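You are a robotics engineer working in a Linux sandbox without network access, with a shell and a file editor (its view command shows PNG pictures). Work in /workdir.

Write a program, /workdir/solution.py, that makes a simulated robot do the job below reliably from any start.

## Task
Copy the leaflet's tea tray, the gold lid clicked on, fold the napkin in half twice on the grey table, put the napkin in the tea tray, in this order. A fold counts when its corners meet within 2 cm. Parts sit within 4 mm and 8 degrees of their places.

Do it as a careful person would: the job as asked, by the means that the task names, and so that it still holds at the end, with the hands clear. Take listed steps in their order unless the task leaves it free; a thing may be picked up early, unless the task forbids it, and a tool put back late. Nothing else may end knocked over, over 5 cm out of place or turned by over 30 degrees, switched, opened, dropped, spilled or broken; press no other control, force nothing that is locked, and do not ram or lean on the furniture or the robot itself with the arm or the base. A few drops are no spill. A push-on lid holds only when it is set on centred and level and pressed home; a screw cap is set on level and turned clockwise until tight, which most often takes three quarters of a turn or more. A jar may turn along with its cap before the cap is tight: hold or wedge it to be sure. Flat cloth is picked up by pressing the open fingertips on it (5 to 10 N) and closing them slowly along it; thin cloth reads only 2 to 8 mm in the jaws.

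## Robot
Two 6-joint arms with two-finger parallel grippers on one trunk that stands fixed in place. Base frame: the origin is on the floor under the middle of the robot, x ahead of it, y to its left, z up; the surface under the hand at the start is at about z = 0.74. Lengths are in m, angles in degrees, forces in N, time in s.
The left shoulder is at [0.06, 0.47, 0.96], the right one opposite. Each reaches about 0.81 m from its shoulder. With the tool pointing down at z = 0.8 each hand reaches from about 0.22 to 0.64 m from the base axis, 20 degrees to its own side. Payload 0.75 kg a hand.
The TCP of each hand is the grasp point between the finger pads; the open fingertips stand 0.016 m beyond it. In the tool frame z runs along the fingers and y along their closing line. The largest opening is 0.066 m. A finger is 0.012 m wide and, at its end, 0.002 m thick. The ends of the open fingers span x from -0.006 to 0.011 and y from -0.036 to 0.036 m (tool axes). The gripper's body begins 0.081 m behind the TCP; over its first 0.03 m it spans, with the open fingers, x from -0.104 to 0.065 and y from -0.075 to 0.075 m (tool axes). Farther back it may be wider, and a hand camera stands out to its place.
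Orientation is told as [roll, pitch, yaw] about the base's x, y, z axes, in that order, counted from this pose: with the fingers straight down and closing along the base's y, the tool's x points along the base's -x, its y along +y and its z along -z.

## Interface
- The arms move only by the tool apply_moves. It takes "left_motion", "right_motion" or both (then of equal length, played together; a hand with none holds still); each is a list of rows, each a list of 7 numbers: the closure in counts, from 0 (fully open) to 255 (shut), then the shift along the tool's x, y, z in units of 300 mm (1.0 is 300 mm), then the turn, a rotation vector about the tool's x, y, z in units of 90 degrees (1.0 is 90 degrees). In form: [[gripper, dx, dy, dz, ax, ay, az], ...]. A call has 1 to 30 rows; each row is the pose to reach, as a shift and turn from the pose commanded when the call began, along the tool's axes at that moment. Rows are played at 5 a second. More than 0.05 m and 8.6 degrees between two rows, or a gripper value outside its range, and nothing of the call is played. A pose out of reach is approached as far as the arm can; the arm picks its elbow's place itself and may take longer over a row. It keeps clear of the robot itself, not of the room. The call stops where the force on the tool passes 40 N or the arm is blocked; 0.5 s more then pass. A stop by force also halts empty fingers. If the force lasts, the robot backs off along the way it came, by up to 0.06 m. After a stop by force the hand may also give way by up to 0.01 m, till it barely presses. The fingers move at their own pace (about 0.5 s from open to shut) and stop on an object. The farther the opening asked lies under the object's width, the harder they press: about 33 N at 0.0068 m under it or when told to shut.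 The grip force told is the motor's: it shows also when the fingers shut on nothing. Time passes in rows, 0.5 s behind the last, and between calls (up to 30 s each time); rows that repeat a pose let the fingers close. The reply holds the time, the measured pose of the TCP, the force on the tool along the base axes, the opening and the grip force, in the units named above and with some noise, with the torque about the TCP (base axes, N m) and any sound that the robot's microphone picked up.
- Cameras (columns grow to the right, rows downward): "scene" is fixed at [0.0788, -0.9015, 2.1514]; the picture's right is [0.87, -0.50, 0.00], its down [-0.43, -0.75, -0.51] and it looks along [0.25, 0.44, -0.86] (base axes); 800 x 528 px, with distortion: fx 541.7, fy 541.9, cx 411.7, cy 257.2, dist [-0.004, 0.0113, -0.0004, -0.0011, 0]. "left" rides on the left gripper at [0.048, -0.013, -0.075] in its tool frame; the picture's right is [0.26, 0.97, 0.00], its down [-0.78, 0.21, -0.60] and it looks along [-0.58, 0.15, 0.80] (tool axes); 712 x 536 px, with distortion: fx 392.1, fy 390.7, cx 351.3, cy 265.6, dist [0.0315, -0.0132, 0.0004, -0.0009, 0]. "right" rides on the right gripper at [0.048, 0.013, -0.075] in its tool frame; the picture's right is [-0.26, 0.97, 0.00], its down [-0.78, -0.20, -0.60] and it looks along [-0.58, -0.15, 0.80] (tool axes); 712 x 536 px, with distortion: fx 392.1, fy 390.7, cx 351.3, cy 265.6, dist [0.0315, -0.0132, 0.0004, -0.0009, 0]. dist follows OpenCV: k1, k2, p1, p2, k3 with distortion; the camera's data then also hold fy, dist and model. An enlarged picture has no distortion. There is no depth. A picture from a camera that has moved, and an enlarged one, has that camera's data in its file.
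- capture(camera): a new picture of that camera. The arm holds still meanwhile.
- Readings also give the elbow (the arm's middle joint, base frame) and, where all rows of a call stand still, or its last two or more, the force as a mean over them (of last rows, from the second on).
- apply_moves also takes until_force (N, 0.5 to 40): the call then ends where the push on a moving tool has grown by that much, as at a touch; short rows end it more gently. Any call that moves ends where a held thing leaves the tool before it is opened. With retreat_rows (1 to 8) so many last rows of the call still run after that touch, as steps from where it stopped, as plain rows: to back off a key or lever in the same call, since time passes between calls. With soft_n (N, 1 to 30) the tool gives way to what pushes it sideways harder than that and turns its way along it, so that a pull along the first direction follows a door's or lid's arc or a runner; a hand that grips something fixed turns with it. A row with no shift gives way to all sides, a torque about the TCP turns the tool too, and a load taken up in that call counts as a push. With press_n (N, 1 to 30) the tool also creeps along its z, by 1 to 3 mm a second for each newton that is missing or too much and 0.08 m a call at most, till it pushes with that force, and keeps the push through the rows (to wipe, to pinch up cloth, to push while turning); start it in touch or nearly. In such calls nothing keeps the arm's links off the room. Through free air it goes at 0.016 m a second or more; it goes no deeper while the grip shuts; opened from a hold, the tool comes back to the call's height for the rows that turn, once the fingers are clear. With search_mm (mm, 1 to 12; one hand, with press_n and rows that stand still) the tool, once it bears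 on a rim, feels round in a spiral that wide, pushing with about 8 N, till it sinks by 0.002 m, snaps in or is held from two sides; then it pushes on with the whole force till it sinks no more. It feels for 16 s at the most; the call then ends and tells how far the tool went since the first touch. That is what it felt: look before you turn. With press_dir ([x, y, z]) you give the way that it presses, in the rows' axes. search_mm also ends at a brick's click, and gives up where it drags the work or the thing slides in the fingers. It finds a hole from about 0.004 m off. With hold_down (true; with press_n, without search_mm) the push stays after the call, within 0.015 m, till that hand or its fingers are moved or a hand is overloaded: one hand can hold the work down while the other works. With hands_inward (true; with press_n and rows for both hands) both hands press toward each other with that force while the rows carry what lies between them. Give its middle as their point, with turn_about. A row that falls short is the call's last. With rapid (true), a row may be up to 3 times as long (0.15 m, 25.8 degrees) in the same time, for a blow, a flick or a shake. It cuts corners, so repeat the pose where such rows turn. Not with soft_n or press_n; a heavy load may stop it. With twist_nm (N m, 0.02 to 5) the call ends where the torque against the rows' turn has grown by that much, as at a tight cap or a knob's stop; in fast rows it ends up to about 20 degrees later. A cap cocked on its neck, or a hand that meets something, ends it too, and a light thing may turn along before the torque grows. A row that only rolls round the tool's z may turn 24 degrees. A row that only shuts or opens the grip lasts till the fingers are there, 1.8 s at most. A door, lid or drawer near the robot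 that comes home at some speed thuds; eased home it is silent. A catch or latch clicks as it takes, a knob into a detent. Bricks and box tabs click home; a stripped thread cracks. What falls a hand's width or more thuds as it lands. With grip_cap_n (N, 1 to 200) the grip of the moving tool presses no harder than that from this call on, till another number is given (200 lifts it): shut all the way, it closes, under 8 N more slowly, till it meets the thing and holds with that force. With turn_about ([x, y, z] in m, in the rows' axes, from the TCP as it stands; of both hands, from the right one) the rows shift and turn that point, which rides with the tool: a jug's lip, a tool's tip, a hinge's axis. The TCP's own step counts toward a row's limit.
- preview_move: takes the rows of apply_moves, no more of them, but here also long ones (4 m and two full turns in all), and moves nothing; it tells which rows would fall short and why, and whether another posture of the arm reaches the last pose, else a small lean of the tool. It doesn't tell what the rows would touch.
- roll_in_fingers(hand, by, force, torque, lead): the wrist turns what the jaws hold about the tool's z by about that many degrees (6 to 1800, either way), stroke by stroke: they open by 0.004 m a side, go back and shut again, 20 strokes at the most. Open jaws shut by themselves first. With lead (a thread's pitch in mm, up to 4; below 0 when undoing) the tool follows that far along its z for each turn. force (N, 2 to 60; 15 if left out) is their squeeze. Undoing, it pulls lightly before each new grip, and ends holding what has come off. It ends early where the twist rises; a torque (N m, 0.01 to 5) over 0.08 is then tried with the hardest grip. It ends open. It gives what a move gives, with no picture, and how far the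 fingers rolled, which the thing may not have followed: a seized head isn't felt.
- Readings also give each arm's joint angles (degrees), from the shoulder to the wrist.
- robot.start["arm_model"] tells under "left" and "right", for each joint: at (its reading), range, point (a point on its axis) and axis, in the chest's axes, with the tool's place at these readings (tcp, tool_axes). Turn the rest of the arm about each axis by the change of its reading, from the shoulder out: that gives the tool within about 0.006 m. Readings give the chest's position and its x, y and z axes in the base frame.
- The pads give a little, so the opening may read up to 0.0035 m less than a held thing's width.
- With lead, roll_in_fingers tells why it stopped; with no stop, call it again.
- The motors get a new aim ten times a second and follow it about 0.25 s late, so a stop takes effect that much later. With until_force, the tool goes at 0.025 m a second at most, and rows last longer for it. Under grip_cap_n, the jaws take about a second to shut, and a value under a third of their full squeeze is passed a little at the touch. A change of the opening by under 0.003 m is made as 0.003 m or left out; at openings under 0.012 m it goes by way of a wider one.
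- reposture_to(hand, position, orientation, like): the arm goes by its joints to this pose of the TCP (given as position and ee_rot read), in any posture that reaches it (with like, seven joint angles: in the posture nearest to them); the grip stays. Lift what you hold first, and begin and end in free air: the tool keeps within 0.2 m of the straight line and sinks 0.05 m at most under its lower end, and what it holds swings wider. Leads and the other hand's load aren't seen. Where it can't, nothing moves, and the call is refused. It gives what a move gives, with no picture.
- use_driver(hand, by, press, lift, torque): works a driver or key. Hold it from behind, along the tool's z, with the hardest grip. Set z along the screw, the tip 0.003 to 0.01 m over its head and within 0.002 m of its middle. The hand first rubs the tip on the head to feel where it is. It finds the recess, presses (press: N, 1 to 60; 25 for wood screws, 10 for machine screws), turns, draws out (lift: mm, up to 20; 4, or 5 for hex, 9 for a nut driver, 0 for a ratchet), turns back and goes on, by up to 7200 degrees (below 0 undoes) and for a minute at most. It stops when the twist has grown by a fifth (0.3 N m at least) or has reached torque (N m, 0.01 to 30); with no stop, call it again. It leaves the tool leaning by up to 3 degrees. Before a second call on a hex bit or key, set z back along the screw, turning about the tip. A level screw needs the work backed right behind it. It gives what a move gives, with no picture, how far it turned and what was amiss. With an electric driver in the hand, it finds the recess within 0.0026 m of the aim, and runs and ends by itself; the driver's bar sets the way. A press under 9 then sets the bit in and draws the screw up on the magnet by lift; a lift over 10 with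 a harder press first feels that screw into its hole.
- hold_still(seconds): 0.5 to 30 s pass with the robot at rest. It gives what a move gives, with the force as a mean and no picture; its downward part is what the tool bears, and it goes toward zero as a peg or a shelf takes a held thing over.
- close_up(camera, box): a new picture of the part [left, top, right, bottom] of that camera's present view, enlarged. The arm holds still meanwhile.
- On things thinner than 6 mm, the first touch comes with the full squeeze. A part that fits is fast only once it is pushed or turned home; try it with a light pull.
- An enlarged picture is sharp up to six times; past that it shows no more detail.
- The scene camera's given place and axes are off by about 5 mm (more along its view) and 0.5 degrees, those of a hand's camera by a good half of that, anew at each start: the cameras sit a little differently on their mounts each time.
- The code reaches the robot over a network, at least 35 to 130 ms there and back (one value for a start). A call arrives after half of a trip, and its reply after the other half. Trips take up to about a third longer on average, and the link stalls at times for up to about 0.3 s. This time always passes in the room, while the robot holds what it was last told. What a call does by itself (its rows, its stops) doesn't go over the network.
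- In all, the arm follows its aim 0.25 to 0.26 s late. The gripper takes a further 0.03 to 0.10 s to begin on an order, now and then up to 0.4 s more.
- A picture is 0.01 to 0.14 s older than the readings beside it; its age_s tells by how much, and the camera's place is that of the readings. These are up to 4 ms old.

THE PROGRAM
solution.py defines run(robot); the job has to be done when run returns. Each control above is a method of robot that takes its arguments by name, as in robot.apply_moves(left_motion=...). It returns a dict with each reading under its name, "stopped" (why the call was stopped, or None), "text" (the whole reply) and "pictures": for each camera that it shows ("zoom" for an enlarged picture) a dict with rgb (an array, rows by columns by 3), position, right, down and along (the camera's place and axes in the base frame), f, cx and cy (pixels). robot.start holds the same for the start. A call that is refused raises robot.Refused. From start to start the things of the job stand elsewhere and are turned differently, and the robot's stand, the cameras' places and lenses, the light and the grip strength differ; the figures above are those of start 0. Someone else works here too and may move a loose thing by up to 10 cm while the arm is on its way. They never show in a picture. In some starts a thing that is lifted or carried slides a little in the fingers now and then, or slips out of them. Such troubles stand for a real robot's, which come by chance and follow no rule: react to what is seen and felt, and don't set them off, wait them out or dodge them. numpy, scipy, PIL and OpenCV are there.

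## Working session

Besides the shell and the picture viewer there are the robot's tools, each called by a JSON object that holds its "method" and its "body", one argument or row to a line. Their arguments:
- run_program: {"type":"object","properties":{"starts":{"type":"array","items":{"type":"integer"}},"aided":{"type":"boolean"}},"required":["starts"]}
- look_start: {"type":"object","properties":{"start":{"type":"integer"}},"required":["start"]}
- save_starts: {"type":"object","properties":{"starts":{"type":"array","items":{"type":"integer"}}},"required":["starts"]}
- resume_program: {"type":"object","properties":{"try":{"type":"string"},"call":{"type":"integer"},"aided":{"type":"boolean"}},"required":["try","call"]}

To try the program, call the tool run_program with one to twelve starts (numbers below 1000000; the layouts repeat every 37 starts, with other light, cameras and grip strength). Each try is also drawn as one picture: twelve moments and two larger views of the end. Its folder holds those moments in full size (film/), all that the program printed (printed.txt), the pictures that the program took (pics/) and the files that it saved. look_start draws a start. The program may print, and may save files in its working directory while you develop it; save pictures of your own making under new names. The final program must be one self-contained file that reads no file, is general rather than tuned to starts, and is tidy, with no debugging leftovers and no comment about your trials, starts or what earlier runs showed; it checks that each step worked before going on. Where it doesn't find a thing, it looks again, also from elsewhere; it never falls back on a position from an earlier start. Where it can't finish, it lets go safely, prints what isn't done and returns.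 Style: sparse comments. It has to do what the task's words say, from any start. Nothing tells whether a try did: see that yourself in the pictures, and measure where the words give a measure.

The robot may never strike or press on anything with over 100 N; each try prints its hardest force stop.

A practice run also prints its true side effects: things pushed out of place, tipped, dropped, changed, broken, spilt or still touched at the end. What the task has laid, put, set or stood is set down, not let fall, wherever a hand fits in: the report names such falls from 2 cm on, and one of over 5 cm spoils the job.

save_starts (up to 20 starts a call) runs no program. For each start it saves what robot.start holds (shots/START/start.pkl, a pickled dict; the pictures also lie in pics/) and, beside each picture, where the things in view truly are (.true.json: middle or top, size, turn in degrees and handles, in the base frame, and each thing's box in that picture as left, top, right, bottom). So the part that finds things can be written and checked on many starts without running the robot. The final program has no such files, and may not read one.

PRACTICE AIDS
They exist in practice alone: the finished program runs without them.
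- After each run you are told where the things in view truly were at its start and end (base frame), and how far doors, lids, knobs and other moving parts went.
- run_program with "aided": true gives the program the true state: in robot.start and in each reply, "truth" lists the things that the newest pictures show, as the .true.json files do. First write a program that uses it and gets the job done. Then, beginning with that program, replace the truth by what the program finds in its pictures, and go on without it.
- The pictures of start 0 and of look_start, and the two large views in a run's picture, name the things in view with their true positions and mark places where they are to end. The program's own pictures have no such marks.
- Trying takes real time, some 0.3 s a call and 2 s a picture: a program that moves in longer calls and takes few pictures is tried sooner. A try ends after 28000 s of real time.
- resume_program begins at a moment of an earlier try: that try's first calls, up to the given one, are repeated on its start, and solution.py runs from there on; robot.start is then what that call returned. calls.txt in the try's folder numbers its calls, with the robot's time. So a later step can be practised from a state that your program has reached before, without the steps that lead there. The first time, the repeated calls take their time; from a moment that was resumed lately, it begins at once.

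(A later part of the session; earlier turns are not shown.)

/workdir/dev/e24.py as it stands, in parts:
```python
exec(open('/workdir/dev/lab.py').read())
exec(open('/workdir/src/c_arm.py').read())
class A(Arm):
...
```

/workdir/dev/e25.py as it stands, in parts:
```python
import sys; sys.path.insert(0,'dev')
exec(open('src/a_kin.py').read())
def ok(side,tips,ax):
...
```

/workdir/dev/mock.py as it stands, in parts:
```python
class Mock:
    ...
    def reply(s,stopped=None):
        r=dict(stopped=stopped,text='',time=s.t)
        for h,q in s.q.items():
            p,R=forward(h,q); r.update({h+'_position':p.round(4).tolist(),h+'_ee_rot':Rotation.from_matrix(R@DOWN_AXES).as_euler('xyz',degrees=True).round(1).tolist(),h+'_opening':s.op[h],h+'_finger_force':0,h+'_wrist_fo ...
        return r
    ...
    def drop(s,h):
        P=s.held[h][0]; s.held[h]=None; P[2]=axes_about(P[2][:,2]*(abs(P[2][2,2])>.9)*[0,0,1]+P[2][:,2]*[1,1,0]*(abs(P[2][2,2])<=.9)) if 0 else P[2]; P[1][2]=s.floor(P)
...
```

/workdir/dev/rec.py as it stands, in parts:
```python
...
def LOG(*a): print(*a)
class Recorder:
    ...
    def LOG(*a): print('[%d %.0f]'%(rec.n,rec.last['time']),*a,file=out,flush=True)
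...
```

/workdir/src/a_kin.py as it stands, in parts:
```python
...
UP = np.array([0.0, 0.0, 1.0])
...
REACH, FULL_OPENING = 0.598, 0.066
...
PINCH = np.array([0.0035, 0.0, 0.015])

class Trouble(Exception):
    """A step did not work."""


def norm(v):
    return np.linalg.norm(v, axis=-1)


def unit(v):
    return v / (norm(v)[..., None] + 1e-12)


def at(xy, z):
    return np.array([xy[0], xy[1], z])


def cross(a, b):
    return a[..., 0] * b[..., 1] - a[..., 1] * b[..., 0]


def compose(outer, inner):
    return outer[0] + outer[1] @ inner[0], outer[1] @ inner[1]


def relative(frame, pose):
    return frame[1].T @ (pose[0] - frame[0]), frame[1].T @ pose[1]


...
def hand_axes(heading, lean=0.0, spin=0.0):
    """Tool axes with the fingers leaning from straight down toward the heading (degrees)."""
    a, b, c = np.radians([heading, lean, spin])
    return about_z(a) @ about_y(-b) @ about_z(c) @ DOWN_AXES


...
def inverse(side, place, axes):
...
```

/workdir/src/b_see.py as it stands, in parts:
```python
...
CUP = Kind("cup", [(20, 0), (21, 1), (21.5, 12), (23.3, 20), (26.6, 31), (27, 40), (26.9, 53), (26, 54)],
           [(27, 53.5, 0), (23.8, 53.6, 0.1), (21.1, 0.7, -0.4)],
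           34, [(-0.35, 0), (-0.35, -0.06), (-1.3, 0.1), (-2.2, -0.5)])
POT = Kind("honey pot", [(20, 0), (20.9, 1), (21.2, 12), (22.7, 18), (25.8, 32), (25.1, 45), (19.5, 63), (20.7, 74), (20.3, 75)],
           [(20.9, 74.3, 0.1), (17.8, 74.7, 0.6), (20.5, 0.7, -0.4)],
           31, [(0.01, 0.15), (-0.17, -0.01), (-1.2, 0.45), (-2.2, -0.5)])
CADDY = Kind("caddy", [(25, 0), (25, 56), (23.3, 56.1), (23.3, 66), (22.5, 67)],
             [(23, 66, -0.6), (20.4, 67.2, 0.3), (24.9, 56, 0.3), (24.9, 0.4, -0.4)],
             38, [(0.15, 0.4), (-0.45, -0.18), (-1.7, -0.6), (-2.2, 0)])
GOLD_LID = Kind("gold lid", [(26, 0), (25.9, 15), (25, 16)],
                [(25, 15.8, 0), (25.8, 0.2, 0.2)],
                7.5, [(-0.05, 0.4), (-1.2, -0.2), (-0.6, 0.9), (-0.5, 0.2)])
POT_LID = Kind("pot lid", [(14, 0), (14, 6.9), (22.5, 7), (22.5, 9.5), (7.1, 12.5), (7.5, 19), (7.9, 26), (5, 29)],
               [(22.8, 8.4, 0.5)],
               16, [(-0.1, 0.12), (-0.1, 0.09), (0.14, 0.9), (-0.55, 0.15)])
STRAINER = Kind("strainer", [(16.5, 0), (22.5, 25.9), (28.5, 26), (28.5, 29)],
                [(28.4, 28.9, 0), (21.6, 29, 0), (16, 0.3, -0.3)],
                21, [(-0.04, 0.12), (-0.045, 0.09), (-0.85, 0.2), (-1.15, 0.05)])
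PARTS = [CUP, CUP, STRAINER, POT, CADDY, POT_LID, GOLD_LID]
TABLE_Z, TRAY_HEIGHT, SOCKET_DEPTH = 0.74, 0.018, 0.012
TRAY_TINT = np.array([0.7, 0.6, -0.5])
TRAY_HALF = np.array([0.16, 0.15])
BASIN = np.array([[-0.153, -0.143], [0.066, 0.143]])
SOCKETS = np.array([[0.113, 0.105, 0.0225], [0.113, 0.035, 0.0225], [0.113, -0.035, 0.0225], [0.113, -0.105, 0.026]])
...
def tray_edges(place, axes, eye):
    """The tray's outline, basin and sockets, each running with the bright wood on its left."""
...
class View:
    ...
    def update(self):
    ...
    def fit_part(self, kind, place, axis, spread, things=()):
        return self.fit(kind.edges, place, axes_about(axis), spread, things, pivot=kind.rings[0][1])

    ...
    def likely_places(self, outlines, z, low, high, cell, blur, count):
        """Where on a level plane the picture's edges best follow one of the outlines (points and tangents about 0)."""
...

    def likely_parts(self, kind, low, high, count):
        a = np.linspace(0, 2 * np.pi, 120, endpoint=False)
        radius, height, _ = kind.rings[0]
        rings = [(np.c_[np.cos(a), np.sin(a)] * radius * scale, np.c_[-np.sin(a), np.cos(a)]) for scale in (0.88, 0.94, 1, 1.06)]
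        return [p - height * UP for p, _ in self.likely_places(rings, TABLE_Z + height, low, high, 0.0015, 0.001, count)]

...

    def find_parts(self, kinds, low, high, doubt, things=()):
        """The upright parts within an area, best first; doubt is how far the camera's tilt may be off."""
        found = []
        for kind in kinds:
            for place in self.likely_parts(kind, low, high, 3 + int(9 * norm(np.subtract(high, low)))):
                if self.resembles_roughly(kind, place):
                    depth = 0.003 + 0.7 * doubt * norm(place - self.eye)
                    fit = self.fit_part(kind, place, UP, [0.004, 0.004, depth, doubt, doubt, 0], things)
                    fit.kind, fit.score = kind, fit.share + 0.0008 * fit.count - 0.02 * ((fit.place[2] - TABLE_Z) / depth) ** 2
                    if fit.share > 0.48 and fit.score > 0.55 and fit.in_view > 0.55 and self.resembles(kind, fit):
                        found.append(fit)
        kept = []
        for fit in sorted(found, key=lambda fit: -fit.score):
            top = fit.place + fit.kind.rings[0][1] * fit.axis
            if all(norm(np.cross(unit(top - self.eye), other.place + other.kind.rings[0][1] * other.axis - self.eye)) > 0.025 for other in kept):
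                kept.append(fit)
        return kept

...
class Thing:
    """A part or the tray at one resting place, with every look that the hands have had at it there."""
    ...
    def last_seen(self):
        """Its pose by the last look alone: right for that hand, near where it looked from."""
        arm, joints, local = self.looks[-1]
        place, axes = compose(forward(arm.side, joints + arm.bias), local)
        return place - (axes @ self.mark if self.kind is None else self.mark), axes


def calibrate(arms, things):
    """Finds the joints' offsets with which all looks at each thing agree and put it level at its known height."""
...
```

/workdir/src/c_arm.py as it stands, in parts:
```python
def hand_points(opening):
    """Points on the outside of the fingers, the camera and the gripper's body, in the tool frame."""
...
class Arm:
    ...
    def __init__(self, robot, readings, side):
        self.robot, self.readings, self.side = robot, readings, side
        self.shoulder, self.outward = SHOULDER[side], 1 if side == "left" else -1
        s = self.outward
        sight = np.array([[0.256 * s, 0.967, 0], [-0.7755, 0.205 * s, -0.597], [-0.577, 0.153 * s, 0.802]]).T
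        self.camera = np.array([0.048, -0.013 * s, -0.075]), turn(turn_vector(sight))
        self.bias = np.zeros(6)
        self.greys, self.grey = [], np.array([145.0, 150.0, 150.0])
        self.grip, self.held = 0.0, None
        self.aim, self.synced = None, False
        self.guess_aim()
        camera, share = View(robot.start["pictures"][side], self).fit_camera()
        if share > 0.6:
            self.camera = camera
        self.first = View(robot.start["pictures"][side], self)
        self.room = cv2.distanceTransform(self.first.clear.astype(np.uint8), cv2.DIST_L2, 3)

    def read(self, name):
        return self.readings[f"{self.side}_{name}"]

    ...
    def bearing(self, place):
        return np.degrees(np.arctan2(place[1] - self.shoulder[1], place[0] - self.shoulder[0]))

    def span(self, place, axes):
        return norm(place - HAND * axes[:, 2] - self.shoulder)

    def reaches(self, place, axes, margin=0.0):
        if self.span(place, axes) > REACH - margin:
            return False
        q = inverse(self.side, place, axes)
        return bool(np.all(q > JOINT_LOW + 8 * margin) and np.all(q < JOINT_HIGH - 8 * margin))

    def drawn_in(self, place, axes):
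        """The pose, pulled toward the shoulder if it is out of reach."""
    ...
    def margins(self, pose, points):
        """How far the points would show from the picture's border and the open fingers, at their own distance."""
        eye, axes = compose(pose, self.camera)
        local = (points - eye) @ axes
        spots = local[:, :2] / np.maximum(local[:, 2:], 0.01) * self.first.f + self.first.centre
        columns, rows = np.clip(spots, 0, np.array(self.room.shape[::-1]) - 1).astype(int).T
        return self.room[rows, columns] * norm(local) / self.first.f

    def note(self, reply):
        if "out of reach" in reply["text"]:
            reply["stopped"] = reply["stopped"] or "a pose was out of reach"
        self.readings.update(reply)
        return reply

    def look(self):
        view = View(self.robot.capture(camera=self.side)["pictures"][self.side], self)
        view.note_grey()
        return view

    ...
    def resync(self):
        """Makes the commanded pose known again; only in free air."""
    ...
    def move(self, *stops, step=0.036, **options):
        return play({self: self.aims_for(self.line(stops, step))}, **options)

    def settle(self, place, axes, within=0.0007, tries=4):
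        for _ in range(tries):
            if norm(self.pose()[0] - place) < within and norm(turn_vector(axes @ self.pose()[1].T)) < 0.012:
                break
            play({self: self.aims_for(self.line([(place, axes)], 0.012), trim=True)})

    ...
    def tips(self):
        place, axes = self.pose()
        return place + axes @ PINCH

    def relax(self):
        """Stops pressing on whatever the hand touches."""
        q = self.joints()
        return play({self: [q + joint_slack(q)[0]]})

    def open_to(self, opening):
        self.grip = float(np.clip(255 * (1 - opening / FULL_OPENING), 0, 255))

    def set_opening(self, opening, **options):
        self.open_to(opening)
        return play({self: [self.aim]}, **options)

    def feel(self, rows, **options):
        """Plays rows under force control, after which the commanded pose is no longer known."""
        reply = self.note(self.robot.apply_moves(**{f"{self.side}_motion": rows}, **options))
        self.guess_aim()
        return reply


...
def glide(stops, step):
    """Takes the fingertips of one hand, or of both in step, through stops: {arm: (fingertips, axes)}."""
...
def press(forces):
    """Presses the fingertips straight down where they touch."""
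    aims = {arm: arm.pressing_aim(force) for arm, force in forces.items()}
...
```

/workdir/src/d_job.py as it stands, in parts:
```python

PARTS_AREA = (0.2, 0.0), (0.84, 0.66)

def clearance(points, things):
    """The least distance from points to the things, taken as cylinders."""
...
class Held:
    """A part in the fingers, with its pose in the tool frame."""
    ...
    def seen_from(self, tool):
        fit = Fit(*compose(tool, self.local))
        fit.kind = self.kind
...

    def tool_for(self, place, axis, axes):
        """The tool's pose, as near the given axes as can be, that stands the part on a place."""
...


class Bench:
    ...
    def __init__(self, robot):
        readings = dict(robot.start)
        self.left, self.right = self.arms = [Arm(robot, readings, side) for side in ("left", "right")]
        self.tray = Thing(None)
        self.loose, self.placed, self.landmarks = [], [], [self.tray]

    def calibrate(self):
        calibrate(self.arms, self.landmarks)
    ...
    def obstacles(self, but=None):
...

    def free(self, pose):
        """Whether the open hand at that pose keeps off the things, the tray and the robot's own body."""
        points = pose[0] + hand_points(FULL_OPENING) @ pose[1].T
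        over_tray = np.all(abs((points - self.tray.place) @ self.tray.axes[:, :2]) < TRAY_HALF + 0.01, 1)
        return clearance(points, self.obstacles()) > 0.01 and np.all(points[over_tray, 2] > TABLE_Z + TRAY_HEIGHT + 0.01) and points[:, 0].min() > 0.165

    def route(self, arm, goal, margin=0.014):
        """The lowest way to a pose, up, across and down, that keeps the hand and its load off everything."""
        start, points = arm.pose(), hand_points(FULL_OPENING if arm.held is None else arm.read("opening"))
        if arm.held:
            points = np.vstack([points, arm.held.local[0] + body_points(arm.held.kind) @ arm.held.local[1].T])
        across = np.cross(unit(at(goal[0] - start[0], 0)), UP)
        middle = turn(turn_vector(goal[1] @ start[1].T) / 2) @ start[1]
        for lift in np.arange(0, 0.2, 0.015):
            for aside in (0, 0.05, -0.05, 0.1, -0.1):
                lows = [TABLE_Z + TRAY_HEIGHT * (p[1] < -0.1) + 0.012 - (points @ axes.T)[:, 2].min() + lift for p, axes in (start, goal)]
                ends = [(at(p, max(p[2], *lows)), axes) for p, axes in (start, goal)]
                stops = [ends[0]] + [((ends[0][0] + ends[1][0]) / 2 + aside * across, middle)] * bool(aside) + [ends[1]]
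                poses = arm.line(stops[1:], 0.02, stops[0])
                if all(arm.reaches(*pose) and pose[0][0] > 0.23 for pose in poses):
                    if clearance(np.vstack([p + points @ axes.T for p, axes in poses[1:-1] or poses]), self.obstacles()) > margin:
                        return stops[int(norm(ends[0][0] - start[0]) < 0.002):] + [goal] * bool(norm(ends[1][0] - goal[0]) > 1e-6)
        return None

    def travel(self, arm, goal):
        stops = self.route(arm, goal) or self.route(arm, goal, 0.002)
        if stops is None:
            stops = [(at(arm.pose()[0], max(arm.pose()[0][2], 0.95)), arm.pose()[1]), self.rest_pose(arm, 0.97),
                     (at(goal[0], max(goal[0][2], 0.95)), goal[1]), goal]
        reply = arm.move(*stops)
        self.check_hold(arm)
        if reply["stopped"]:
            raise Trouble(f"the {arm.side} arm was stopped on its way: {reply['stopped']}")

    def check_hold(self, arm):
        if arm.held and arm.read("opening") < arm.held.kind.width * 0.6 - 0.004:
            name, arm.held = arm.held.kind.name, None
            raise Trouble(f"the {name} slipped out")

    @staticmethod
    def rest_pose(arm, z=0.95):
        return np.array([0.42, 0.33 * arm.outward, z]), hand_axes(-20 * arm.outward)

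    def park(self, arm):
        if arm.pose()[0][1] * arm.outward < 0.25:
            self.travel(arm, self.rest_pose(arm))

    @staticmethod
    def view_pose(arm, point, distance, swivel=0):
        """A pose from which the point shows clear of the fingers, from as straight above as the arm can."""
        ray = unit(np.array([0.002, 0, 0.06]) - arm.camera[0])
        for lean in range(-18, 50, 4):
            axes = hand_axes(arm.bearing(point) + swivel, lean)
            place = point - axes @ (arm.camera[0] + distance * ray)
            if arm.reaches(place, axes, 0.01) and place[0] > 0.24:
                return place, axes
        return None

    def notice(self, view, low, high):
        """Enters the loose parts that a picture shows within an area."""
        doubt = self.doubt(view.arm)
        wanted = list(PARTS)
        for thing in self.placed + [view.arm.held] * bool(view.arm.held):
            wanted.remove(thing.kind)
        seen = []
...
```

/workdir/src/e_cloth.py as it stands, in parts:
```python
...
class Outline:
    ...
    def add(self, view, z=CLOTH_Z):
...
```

```bash
cd /workdir; mkdir -p dev/old; cp src/*.py dev/old/
python - <<'E'
import re
def sub(path,a,b,count=1):
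    s=open(path).read(); assert a in s,(path,a); open(path,'w').write(s.replace(a,b,count))
B='src/b_see.py'
sub(B,'def likely_parts(self, kind, low, high, count):','def likely_parts(self, kind, low, high, z, count):')
sub(B,'self.likely_places(rings, TABLE_Z + height,','self.likely_places(rings, z + height,')
sub(B,'def find_parts(self, kinds, low, high, doubt, things=()):','def find_parts(self, kinds, low, high, z, doubt, things=()):')
sub(B,'self.likely_parts(kind, low, high, 3 +','self.likely_parts(kind, low, high, z, 3 +')
sub(B,'depth = 0.003 + 0.7 * doubt * norm(place - self.eye)','depth = 0.003 + 0.7 * doubt * norm(place - self.eye) + 0.004 * (z > TABLE_Z)')
sub(B,'((fit.place[2] - TABLE_Z) / depth)','((fit.place[2] - z) / depth)')
C='src/c_arm.py'
sub(C,'''        self.grip, self.held = 0.0, None
''','''        self.grip, self.held, self.snapped = 0.0, None, False
''')
sub(C,'''        self.readings.update(reply)
''','''        self.snapped |= "snap" in str(reply.get("heard"))
        self.readings.update(reply)
''')
D='src/d_job.py'
s=open(D).read()
head=s[:s.index('    def travel(self, arm, goal):')]
head=head.replace('PARTS_AREA = (0.2, 0.0), (0.84, 0.66)','PARTS_AREA, MIDDLE_AREA = ((0.2, 0.0), (0.84, 0.66)), ((0.2, -0.34), (0.74, 0.06))')
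head=head.replace('''        self.loose, self.placed, self.landmarks = [], [], [self.tray]
''','''        self.loose, self.placed, self.landmarks = [], [], [self.tray]
        self.napkin = None
''')
head=head.replace('''    def free(self, pose):
        """Whether the open hand at that pose keeps off the things, the tray and the robot's own body."""
        points = pose[0] + hand_points(FULL_OPENING) @ pose[1].T
        over_tray = np.all(abs((points - self.tray.place) @ self.tray.axes[:, :2]) < TRAY_HALF + 0.01, 1)
        return clearance(points, self.obstacles()) > 0.01 and np.all(points[over_tray, 2] > TABLE_Z + TRAY_HEIGHT + 0.01) and points[:, 0].min() > 0.165
''','''    def on_tray(self, point):
        return self.tray.place + self.tray.axes @ point

    def over_tray(self, points, margin=0.0):
        return np.all(abs((points - self.tray.place) @ self.tray.axes[:, :2]) < TRAY_HALF + margin, -1)

    def level(self, place):
        """The height of what lies under a place."""
        spot = (place - self.tray.place) @ self.tray.axes[:, :2]
        sunk = np.all((spot > BASIN[0]) & (spot < BASIN[1])) or norm(SOCKETS[:, :2] - spot).min() < 0.005
        return TABLE_Z + self.over_tray(place) * (TRAY_HEIGHT - SOCKET_DEPTH * sunk)

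    def free(self, pose, margin=0.01):
        """Whether the open hand at that pose keeps off the things, the tray and the robot's own body."""
        points = pose[0] + hand_points(FULL_OPENING) @ pose[1].T
        above_tray = np.all(points[self.over_tray(points, margin), 2] > TABLE_Z + TRAY_HEIGHT + margin)
        return above_tray and clearance(points, self.obstacles()) > margin and points[:, 0].min() > 0.165
''')
head=head.replace('''TABLE_Z + TRAY_HEIGHT * (p[1] < -0.1) + 0.012 - (points''','''TABLE_Z + 0.012 + 0.021 * self.over_tray(p, 0.05) - (points''')
open(D,'w').write(head+'''    def travel(self, arm, goal):
        for _ in range(3):
            stops = self.route(arm, goal) or self.route(arm, goal, 0.002)
            if stops is None:
                place, axes = arm.pose()
                stops = [(at(place, max(place[2], 0.95)), axes), self.rest_pose(arm, 0.97), (at(goal[0], max(goal[0][2], 0.95)), goal[1]), goal]
            stopped = arm.move(*stops)["stopped"]
            self.check_hold(arm)
            if stopped:
                arm.resync()
            if not stopped or norm(arm.pose()[0] - goal[0]) < 0.012:
                return
            if "reach" not in stopped and "left the tool" not in stopped:
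                break
        raise Trouble(f"the {arm.side} arm was stopped on its way: {stopped}")

    @staticmethod
    def check_hold(arm):
        if arm.held and arm.read("opening") < arm.held.kind.width * 0.6 - 0.004:
            name, arm.held = arm.held.kind.name, None
            raise Slipped(f"the {name} slipped out")

    @staticmethod
    def rest_pose(arm, z=0.95):
        return np.array([0.42, 0.33 * arm.outward, z]), hand_axes(-20 * arm.outward)

    def other(self, arm):
        return self.right if arm is self.left else self.left

    def park(self, arm):
        if arm.pose()[0][1] * arm.outward < 0.25:
            self.travel(arm, self.rest_pose(arm))

    @staticmethod
    def back_off(arm, height):
        """Lifts the open hand to where it sees what lies under it."""
        place, axes = arm.pose()
        arm.open_to(FULL_OPENING)
        arm.move((place + height * UP - 0.03 * at(axes[:, 2], 0) - 0.012 * axes[:, 0], axes))
        arm.resync()

    @staticmethod
    def view_pose(arm, point, distance, swivel=0):
        """A pose from which the point shows clear of the fingers, from as straight above as the arm can."""
        ray = unit(np.array([0.002, 0, 0.06]) - arm.camera[0])
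        for lean in range(-18, 50, 4):
            axes = hand_axes(arm.bearing(point) + swivel, lean)
            place = point - axes @ (arm.camera[0] + distance * ray)
            if arm.reaches(place, axes, 0.01) and place[0] > 0.24:
                return place, axes
        return None

    def notice(self, view, low, high):
        """Enters the loose parts that a picture shows within an area."""
        doubt, wanted, seen = self.doubt(view.arm), list(PARTS), []
        for thing in self.placed:
            wanted.remove(thing.kind)
        z = TABLE_Z + SOCKET_DEPTH * self.over_tray(at(np.add(low, high) / 2, TABLE_Z), -0.02)
        for fit in view.find_parts(dict.fromkeys(wanted), low, high, z, doubt, self.placed):
            if any(norm((fit.place - thing.place)[:2]) < 0.035 for thing in self.placed):
                continue
            same = [thing for thing in self.loose if thing.kind is fit.kind and thing not in seen]
            same.sort(key=lambda thing: norm((thing.place - fit.place)[:2]))
            known = same and any(look[0] is view.arm for look in same[0].looks)
            if same and norm((same[0].place - fit.place)[:2]) < 0.004 + 1.6 * doubt * norm(fit.place - view.eye) + 0.015 * (not known):
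                thing = same[0]
            else:
                if same and len(same) + sum(thing.kind is fit.kind for thing in seen) >= wanted.count(fit.kind):
                    self.loose.remove(same[0])
                thing = Thing(fit.kind, self.level(fit.place))
                self.loose.append(thing)
                self.landmarks.append(thing)
            thing.seen(view, fit)
            seen.append(thing)
        self.calibrate()
        return seen

    def search(self, arm, low, high, found, distance=0.36):
        """Looks over an area, from the pose that shows most that is unseen, till found() or all is seen."""
        if found():
            return True
        self.park(self.other(arm))
        arm.open_to(FULL_OPENING)
        cells = np.array([(x, y, TABLE_Z + 0.02) for x in np.arange(low[0], high[0], 0.025) for y in np.arange(low[1], high[1], 0.025)])
        need = np.ones(len(cells))
        poses = [self.view_pose(arm, cell, distance, swivel) for cell in cells[::1 + len(cells) // 65] for swivel in (-35, 0, 35)]
        poses = [pose for pose in poses if pose and self.free(pose) and pose[0][1] * arm.outward > -0.1]
        steep = [unit(compose(pose, arm.camera)[0] - cells)[:, 2] for pose in poses]
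        shown = [(arm.margins(pose, cells) > 0.03) * np.clip(3 * sine - 1.6, 0, 0.9) for pose, sine in zip(poses, steep)]
        for _ in range(10):
            if found() or not poses:
                break
            gains = np.array(shown) @ need
            best = int(np.argmax(gains))
            if gains[best] < 4:
                break
            need *= 1 - shown.pop(best)
            self.travel(arm, poses.pop(best))
            self.notice(arm.look(), low, high)
        return bool(found())

    def all_known(self):
        return len(self.loose) + len(self.placed) >= len(PARTS)

    def locate(self, kind):
        def found():
            return [thing for thing in self.loose if thing.kind is kind]

        tray_area = self.tray.place[:2] - TRAY_HALF, self.tray.place[:2] + TRAY_HALF
        for arm, area, distance in ((self.left, PARTS_AREA, 0.36), (self.right, MIDDLE_AREA, 0.3), (self.right, tray_area, 0.25),
                                    (self.left, PARTS_AREA, 0.22)):
            if self.search(arm, *area, found, distance):
                return min(found(), key=lambda thing: thing.place[1])
        raise GiveUp(f"the {kind.name} was not found standing on the table")

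    def find_tray(self):
        arm = self.right
        for point in ((0.45, -0.38), (0.5, -0.28), (0.5, -0.5), (0.38, -0.2), (0.58, -0.4)):
            self.travel(arm, self.view_pose(arm, at(point, TABLE_Z), 0.38))
            view = arm.look()
            fit = view.find_tray(self.doubt(arm))
            if fit and fit.share > 0.6 - 0.02 * len(self.placed) and fit.count > 200:
                break
        else:
            raise GiveUp("the tray was not found")
        if self.tray.looks and norm((fit.place - self.tray.place)[:2]) > 0.008:
            self.tray = Thing(None)
            self.landmarks.append(self.tray)
        self.tray.seen(view, fit)
        self.calibrate()
        for thing in self.placed:
            thing.place = self.on_tray(thing.seat)
        for offset, distance, swivel in (((0.08, -0.06), 0.22, -30), ((0.08, 0.09), 0.2, 25)):
            pose = self.view_pose(arm, self.on_tray(at(offset, TRAY_HEIGHT)), distance, swivel)
            if pose and self.free(pose) and not arm.held:
                self.travel(arm, pose)
                self.see_tray(arm.look(), 2)

    def see_tray(self, view, slack=1.0):
        things = self.obstacles() + ([view.arm.held.seen_from(view.tool)] if view.arm.held else [])
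        mark = self.tray.axes.T @ (view.tool[0] - self.tray.place) * [1, 1, 0]

        def edges(place, axes, eye):
            return tray_edges(place - axes @ mark, axes, eye)

        spread = np.array([0.003, 0.003, 0.002, 0.008, 0.008, 0.01]) * slack
        fit = view.fit(edges, self.on_tray(mark), self.tray.axes, spread, things, TRAY_TINT)
        fit.place = fit.place - fit.axes @ mark
        LOG(f"    tray fit {fit.share:.2f} {fit.count} {np.round((fit.place + fit.axes @ mark - self.on_tray(mark)) * 1000, 1)}")
        if fit.share < 0.45 or fit.count < 30:
            return None
        if fit.count > 100:
            self.tray.seen(view, fit)
            self.calibrate()
        return fit

    @staticmethod
    def grasp_pose(kind, place, axes):
        return place + max(kind.grasp, 0.003 + 0.006 * norm(axes[:2, 2])) * UP - axes @ PINCH, axes

    def grasp_costs(self, arm, kind, place, lean, opening, things):
        """For each heading at which the hand can hold the part at that place: (cost, heading)."""
        points, costs = hand_points(opening), []
        for swivel in range(-120, 121, 10):
            tool, axes = self.grasp_pose(kind, place, hand_axes(arm.bearing(place) + swivel, lean))
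            if arm.reaches(tool, axes, 0.003) and arm.reaches(tool + 0.04 * UP, axes, 0.002):
                hand = tool + points @ axes.T
                room = clearance(np.vstack([hand, hand + 0.025 * UP, hand - 0.03 * axes[:, 2]]), things)
                if room > 0.001 and hand[points[:, 2] < 0, 2].min() > TABLE_Z + 0.008:
                    tight = max(0.016 - room, 0) / 0.003
                    straight = max(0.45 - inverse(arm.side, tool, axes)[4], 0) / 0.1
                    stretch = max(arm.span(tool, axes) - 0.57, 0) / 0.015 + 3 * (not arm.reaches(tool, axes, 0.008))
                    costs.append((tight ** 2 + straight ** 2 + stretch ** 2 + (swivel / 60) ** 2, arm.bearing(place) + swivel))
        return costs

    def plan(self, arm, thing, goals):
        """The hand's axes for taking the part, the goal to set it on, from a list of (place, cost), and the axes there."""
        kind, things, best = thing.kind, self.obstacles(thing), None
        for lean in range(0, 51, 5):
            if best and best[0] < (lean / 14) ** 2:
                break
            takes = self.grasp_costs(arm, kind, thing.place, lean, min(kind.width + 0.02, FULL_OPENING), things)
            for place, cost in goals if takes else ():
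                near = [other for other in things if norm((other.place - place)[:2]) > 0.01]
                for put, heading in self.grasp_costs(arm, kind, place, lean, kind.width + 0.006, near):
                    total = (lean / 14) ** 2 + min(takes)[0] + cost + put
                    if best is None or total < best[0]:
                        best = total, hand_axes(min(takes)[1], lean), place, hand_axes(heading, lean)
        return best and best[1:]

    def spots(self, thing):
        """Free places between the arms where a part can wait for the right hand, with their costs."""
        spots, sides = [], unit(np.roll(self.napkin, -1, 0) - self.napkin)
        for x in (0.36, 0.39, 0.42, 0.46):
            for y in (-0.06, -0.03, 0.0, 0.03):
                place = np.array([x, y, TABLE_Z])
                room = clearance(place[None] + 0.005 * UP, self.obstacles(thing))
                on_napkin = cross(sides, place[:2] - self.napkin).min()
                if room > 0.07 and not self.over_tray(place, 0.05):
                    stretch = max(norm((place - self.right.shoulder)[:2]) - 0.55, 0) / 0.025
                    cost = stretch ** 2 + max(0.13 - room, 0) * 30 + 20 * (abs(on_napkin) < 0.035)
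                    spots.append((place + 0.0015 * (on_napkin > 0) * UP, cost))
        return spots

    def see_held(self, view, slack=1.0):
        held = view.arm.held
        guess = held.seen_from(view.tool)
        fit = view.fit_part(held.kind, guess.place, guess.axis, np.array([0.002, 0.002, 0.002, 0.04, 0.04, 0]) * slack)
        if fit.share < 0.5 and slack < 2:
            self.see_held(view, 3)
        elif fit.share > 0.4:
            held.local = relative(view.tool, (fit.place, fit.axes))
        LOG(f"    held {held.kind.name} share {fit.share:.2f} n {fit.count} moved {np.round((fit.place - guess.place) * 1000, 1)} tilt {np.round(np.degrees(fit.axis[:2]), 1)}")

    def take(self, arm, thing, goals):
        """Picks the part up, and returns the goal and the hand's axes for setting it down."""
        kind = thing.kind
        arm.open_to(FULL_OPENING)
        for _ in range(4):
            plan = self.plan(arm, thing, goals)
            if not plan:
                raise Trouble(f"the {arm.side} hand cannot get at the {kind.name}")
            tool, axes = self.grasp_pose(kind, thing.place, plan[0])
            above = max(kind.height - kind.grasp + 0.022, 0.04) * UP - 0.03 * at(axes[:, 2], 0) - 0.012 * axes[:, 0]
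            self.travel(arm, arm.drawn_in(tool + above, axes))
            arm.resync()
            expected = thing.place
            seen = self.notice(arm.look(), expected[:2] - 0.13, expected[:2] + 0.13)
            same = [other for other in seen if other.kind is kind and (other is thing or thing not in self.loose)]
            if not same:
                self.loose = [other for other in self.loose if other is not thing]
                raise Trouble(f"the {kind.name} is not where it was")
            thing = same[0]
            LOG(f"  take {kind.name} {arm.side} lean {np.degrees(np.arccos(-axes[2, 2])):.0f} off {np.round((thing.last_seen()[0] - expected) * 1000, 1)}")
            hand = tool + hand_points(kind.width) @ axes.T
            if norm((thing.place - expected)[:2]) < 0.012 and clearance(hand, self.obstacles(thing)) > 0:
                self.loose.remove(thing)
                self.grasp(arm, kind, thing.last_seen()[0], axes)
                return plan[1:]
        raise Trouble(f"the {kind.name} does not stay put")

    def grasp(self, arm, kind, place, axes):
        tool, axes = self.grasp_pose(kind, place, axes)
        arm.open_to(kind.width + 0.02)
        over = tool + (kind.height - kind.grasp + 0.005) * UP
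        arm.move((over, axes), step=0.015)
        arm.settle(over, axes, 0.0015, 2)
        arm.move((tool, axes), step=0.012)
        arm.settle(tool, axes, 0.0012, 2)
        shift, turned_axes = relative(arm.pose(), (place, np.eye(3)))
        arm.set_opening(0)
        LOG(f"    opening {arm.read('opening')} miss {np.round(axes.T @ (arm.pose()[0] - tool) * 1000, 1)}")
        if abs(arm.read("opening") + 0.0015 - kind.width) > 0.005:
            raise Slipped(f"the grasp missed the {kind.name}")
        arm.held = Held(kind, (shift - [0, (shift + turned_axes[:, 2] * kind.grasp)[1], 0], turned_axes))
        arm.move((tool + 0.015 * UP, axes), step=0.01)
        self.check_hold(arm)

    def let_go(self, arm, kind, extra):
        """Opens a little, and lifts the hand clear of the part."""
        (place, axes), rise = arm.pose(), kind.height - kind.grasp + 0.008
        arm.relax()
        arm.set_opening(kind.width + extra)
        arm.held = None
        arm.move((place + rise * UP, axes), step=0.012)
        self.back_off(arm, max(0.022, 0.045 - rise))

    def set_down(self, arm, place, axes):
        held = arm.held
        tool, axes = held.tool_for(place, UP, axes)
        self.travel(arm, (tool + 0.016 * UP, axes))
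        self.see_held(arm.look())
        tool, axes = held.tool_for(place, UP, axes)
        arm.move((tool + 0.006 * UP, axes), (tool - 0.003 * UP, axes), step=0.004)
        self.check_hold(arm)
        LOG(f"    set down {np.round((arm.pose()[0] - tool) * 1000, 1)} F {arm.read('wrist_force')}")
        thing = Thing(held.kind)
        thing.place = at(held.seen_from(arm.pose()).place, TABLE_Z)
        self.let_go(arm, held.kind, 0.014)
        self.loose.append(thing)
        self.landmarks.append(thing)
        self.notice(arm.look(), place[:2] - 0.05, place[:2] + 0.05)

    def check_tray(self, arm, axes):
        """Looks from over the basin whether the tray still stands where it did."""
        self.travel(arm, arm.held.tool_for(self.on_tray([-0.03, 0, TRAY_HEIGHT + 0.022]), UP, axes))
        view = arm.look()
        self.see_held(view)
        if not self.see_tray(view, 2):
            self.find_tray()

    def lower_into(self, arm, seat, drop, axes):
        """Brings the held part into its seat, given in the tray's frame, which it enters by drop."""
        held, goal = arm.held, self.on_tray(seat)
        tool, axes = held.tool_for(goal, UP, axes)
        self.travel(arm, (tool + (drop + 0.014) * UP, axes))
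        for gap in (0.005, 0.003, 0.003):
            view = arm.look()
            self.see_held(view)
            fit = self.see_tray(view)
            goal = fit.place + fit.axes @ seat if fit else goal
            goal = compose(arm.pose(), relative(view.tool, (goal, axes)))[0]
            tool, axes = held.tool_for(goal, UP, axes)
            miss = held.seen_from(arm.pose()).place - goal
            LOG(f"    over seat {np.round(miss * 1000, 1)}")
            if gap < 0.005 and norm(miss[:2]) < 0.001:
                break
            arm.settle(tool + (drop + gap) * UP, axes, 0.0006)
            self.check_hold(arm)
        arm.move((tool - 0.004 * UP, axes), step=0.003)
        self.check_hold(arm)
        LOG(f"    seated {np.round((arm.pose()[0] - tool) * 1000, 1)} F {arm.read('wrist_force')}")
        if arm.pose()[0][2] - tool[2] > drop / 2:
            arm.feel([[arm.grip] + [0] * 6] * 3, press_n=10, search_mm=4, press_dir=(axes.T @ -UP).tolist())
            LOG(f"    searched {np.round((arm.pose()[0] - tool) * 1000, 1)}")

    @staticmethod
    def click_home(arm):
        for force in (14, 21, 28):
            if not arm.snapped:
                press({arm: force})
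                LOG(f"    pressed {force} {arm.snapped} {np.round(arm.tips() * 1000, 1)} F {arm.read('wrist_force')}")

    def press_on_top(self, arm, thing):
        top, axes = thing.place + thing.kind.height * UP, arm.pose()[1]
        arm.open_to(0.012)
        glide([{arm: (top + 0.02 * UP, axes)}, {arm: (top + 0.002 * UP, axes)}], 0.008)
        self.click_home(arm)
        self.back_off(arm, 0.045)

    def inspect(self, arm, kind, seat):
        """Where the part that was let go over its seat shows, or None; and how it lies off the seat, in the tray's frame."""
        view, thing = arm.look(), Thing(kind)
        tray = self.see_tray(view) or self.tray
        goal = compose(arm.pose(), relative(view.tool, (tray.place + tray.axes @ seat, tray.axes)))[0]
        view.update()
        beside = [other for other in self.obstacles() if norm((other.place - goal)[:2]) > 0.02]
        for slack in (1, 4):
            fit = view.fit_part(kind, goal, UP, np.array([0.002, 0.002, 0.003, 0.04, 0.04, 0]) * slack, beside)
            off = self.tray.axes.T @ (fit.place + fit.axes @ thing.mark - goal) - thing.mark
            LOG(f"    after {kind.name} share {fit.share:.2f} n {fit.count} off {np.round(off * 1000, 1)} tilt {np.round(np.degrees(fit.axis[:2]), 1)}")
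            if fit.share > 0.45 and fit.count > 20:
                return fit, off
        return None, None

    def seat(self, arm, seat, drop, axes):
        """Sets the held part on its seat, and takes it up again as long as it does not sit there."""
        kind, arm.snapped = arm.held.kind, False
        self.check_tray(arm, axes)
        for _ in range(4):
            try:
                self.lower_into(arm, seat, drop, axes)
                if kind is GOLD_LID:
                    self.click_home(arm)
            except Slipped as trouble:
                print(trouble)
            self.let_go(arm, kind, 0.008)
            fit, off = self.inspect(arm, kind, seat)
            if fit is None or norm(off[:2]) > 0.02:
                raise Slipped(f"the {kind.name} is not on its seat")
            if norm(off[:2]) < 0.004 and off[2] < 0.0045 and norm(fit.axis[:2]) < 0.12:
                thing = Thing(kind)
                thing.seat = seat + np.clip(off, -0.0012, 0.0012) * [1, 1, 0]
                thing.place = self.on_tray(thing.seat)
                if kind is GOLD_LID and not arm.snapped:
                    self.press_on_top(arm, thing)
                if kind is not GOLD_LID or arm.snapped:
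                    self.placed.append(thing)
                    return thing
            self.grasp(arm, kind, fit.place, axes)
        raise GiveUp(f"the {kind.name} does not go home")

    def install(self, kind, seat, drop):
        """Brings a part to its seat; the left hand first sets it within the right hand's reach if need be."""
        for _ in range(9):
            thing, arm = self.locate(kind), self.right
            goals, where = [(self.on_tray(seat), 0)], thing.place[:2]
            try:
                if norm((thing.place - arm.shoulder)[:2]) < 0.64 and self.plan(arm, thing, goals):
                    self.park(self.left)
                    return self.seat(arm, seat, drop, self.take(arm, thing, goals)[1])
                self.park(arm)
                arm = self.left
                self.set_down(arm, *self.take(arm, thing, self.spots(thing)))
            except Trouble as trouble:
                print(trouble)
                if arm.held:
                    self.put_aside(arm)
                if isinstance(trouble, Slipped):
                    where = arm.tips()[:2]
                    arm.set_opening(FULL_OPENING)
                    arm.move((arm.pose()[0] + 0.03 * UP, arm.pose()[1]))
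                    self.back_off(arm, 0.04)
                    self.notice(arm.look(), where - 0.13, where + 0.13)
                self.search(arm, where - 0.16, where + 0.16, self.all_known, 0.25)
        raise GiveUp(f"the {kind.name} is not in its place")

    def put_aside(self, arm):
        spots = self.spots(None) + [(self.on_tray([-0.05, 0, TRAY_HEIGHT - SOCKET_DEPTH]), 99)]
        self.set_down(arm, min(spots, key=lambda spot: spot[1])[0], hand_axes(-50 * arm.outward, np.degrees(np.arccos(-arm.pose()[1][2, 2]))))

    def survey(self):
        for arm in self.arms:
            arm.resync()
        self.find_tray()
        self.search(self.left, *PARTS_AREA, lambda: self.all_known() and self.doubt(self.left) < 0.03)

    def lay_tray(self):
        floor = TRAY_HEIGHT - SOCKET_DEPTH
        cup = self.install(CUP, at(SOCKETS[0], floor), SOCKET_DEPTH)
        self.install(CUP, at(SOCKETS[1], floor), SOCKET_DEPTH)
        self.install(STRAINER, cup.seat + 0.028 * UP, 0.026)
        pot = self.install(POT, at(SOCKETS[2], floor), SOCKET_DEPTH)
        caddy = self.install(CADDY, at(SOCKETS[3], floor), SOCKET_DEPTH)
        self.install(POT_LID, pot.seat + 0.068 * UP, 0.007)
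        self.install(GOLD_LID, caddy.seat + 0.056 * UP, 0.011)
''')
sub('src/a_kin.py','''class Trouble(Exception):
    """A step did not work."""
''','''class Trouble(Exception):
    """A step did not work, and may be tried again."""


class Slipped(Trouble):
    """A part is neither in the fingers nor where it should be."""


class GiveUp(Exception):
    """The job cannot be finished."""
''')
E
grep -n "tray.looks\|napkin_depth" src/*.py | head
```

```text
src/d_job.py:217:        if self.tray.looks and norm((fit.place - self.tray.place)[:2]) > 0.008:
```

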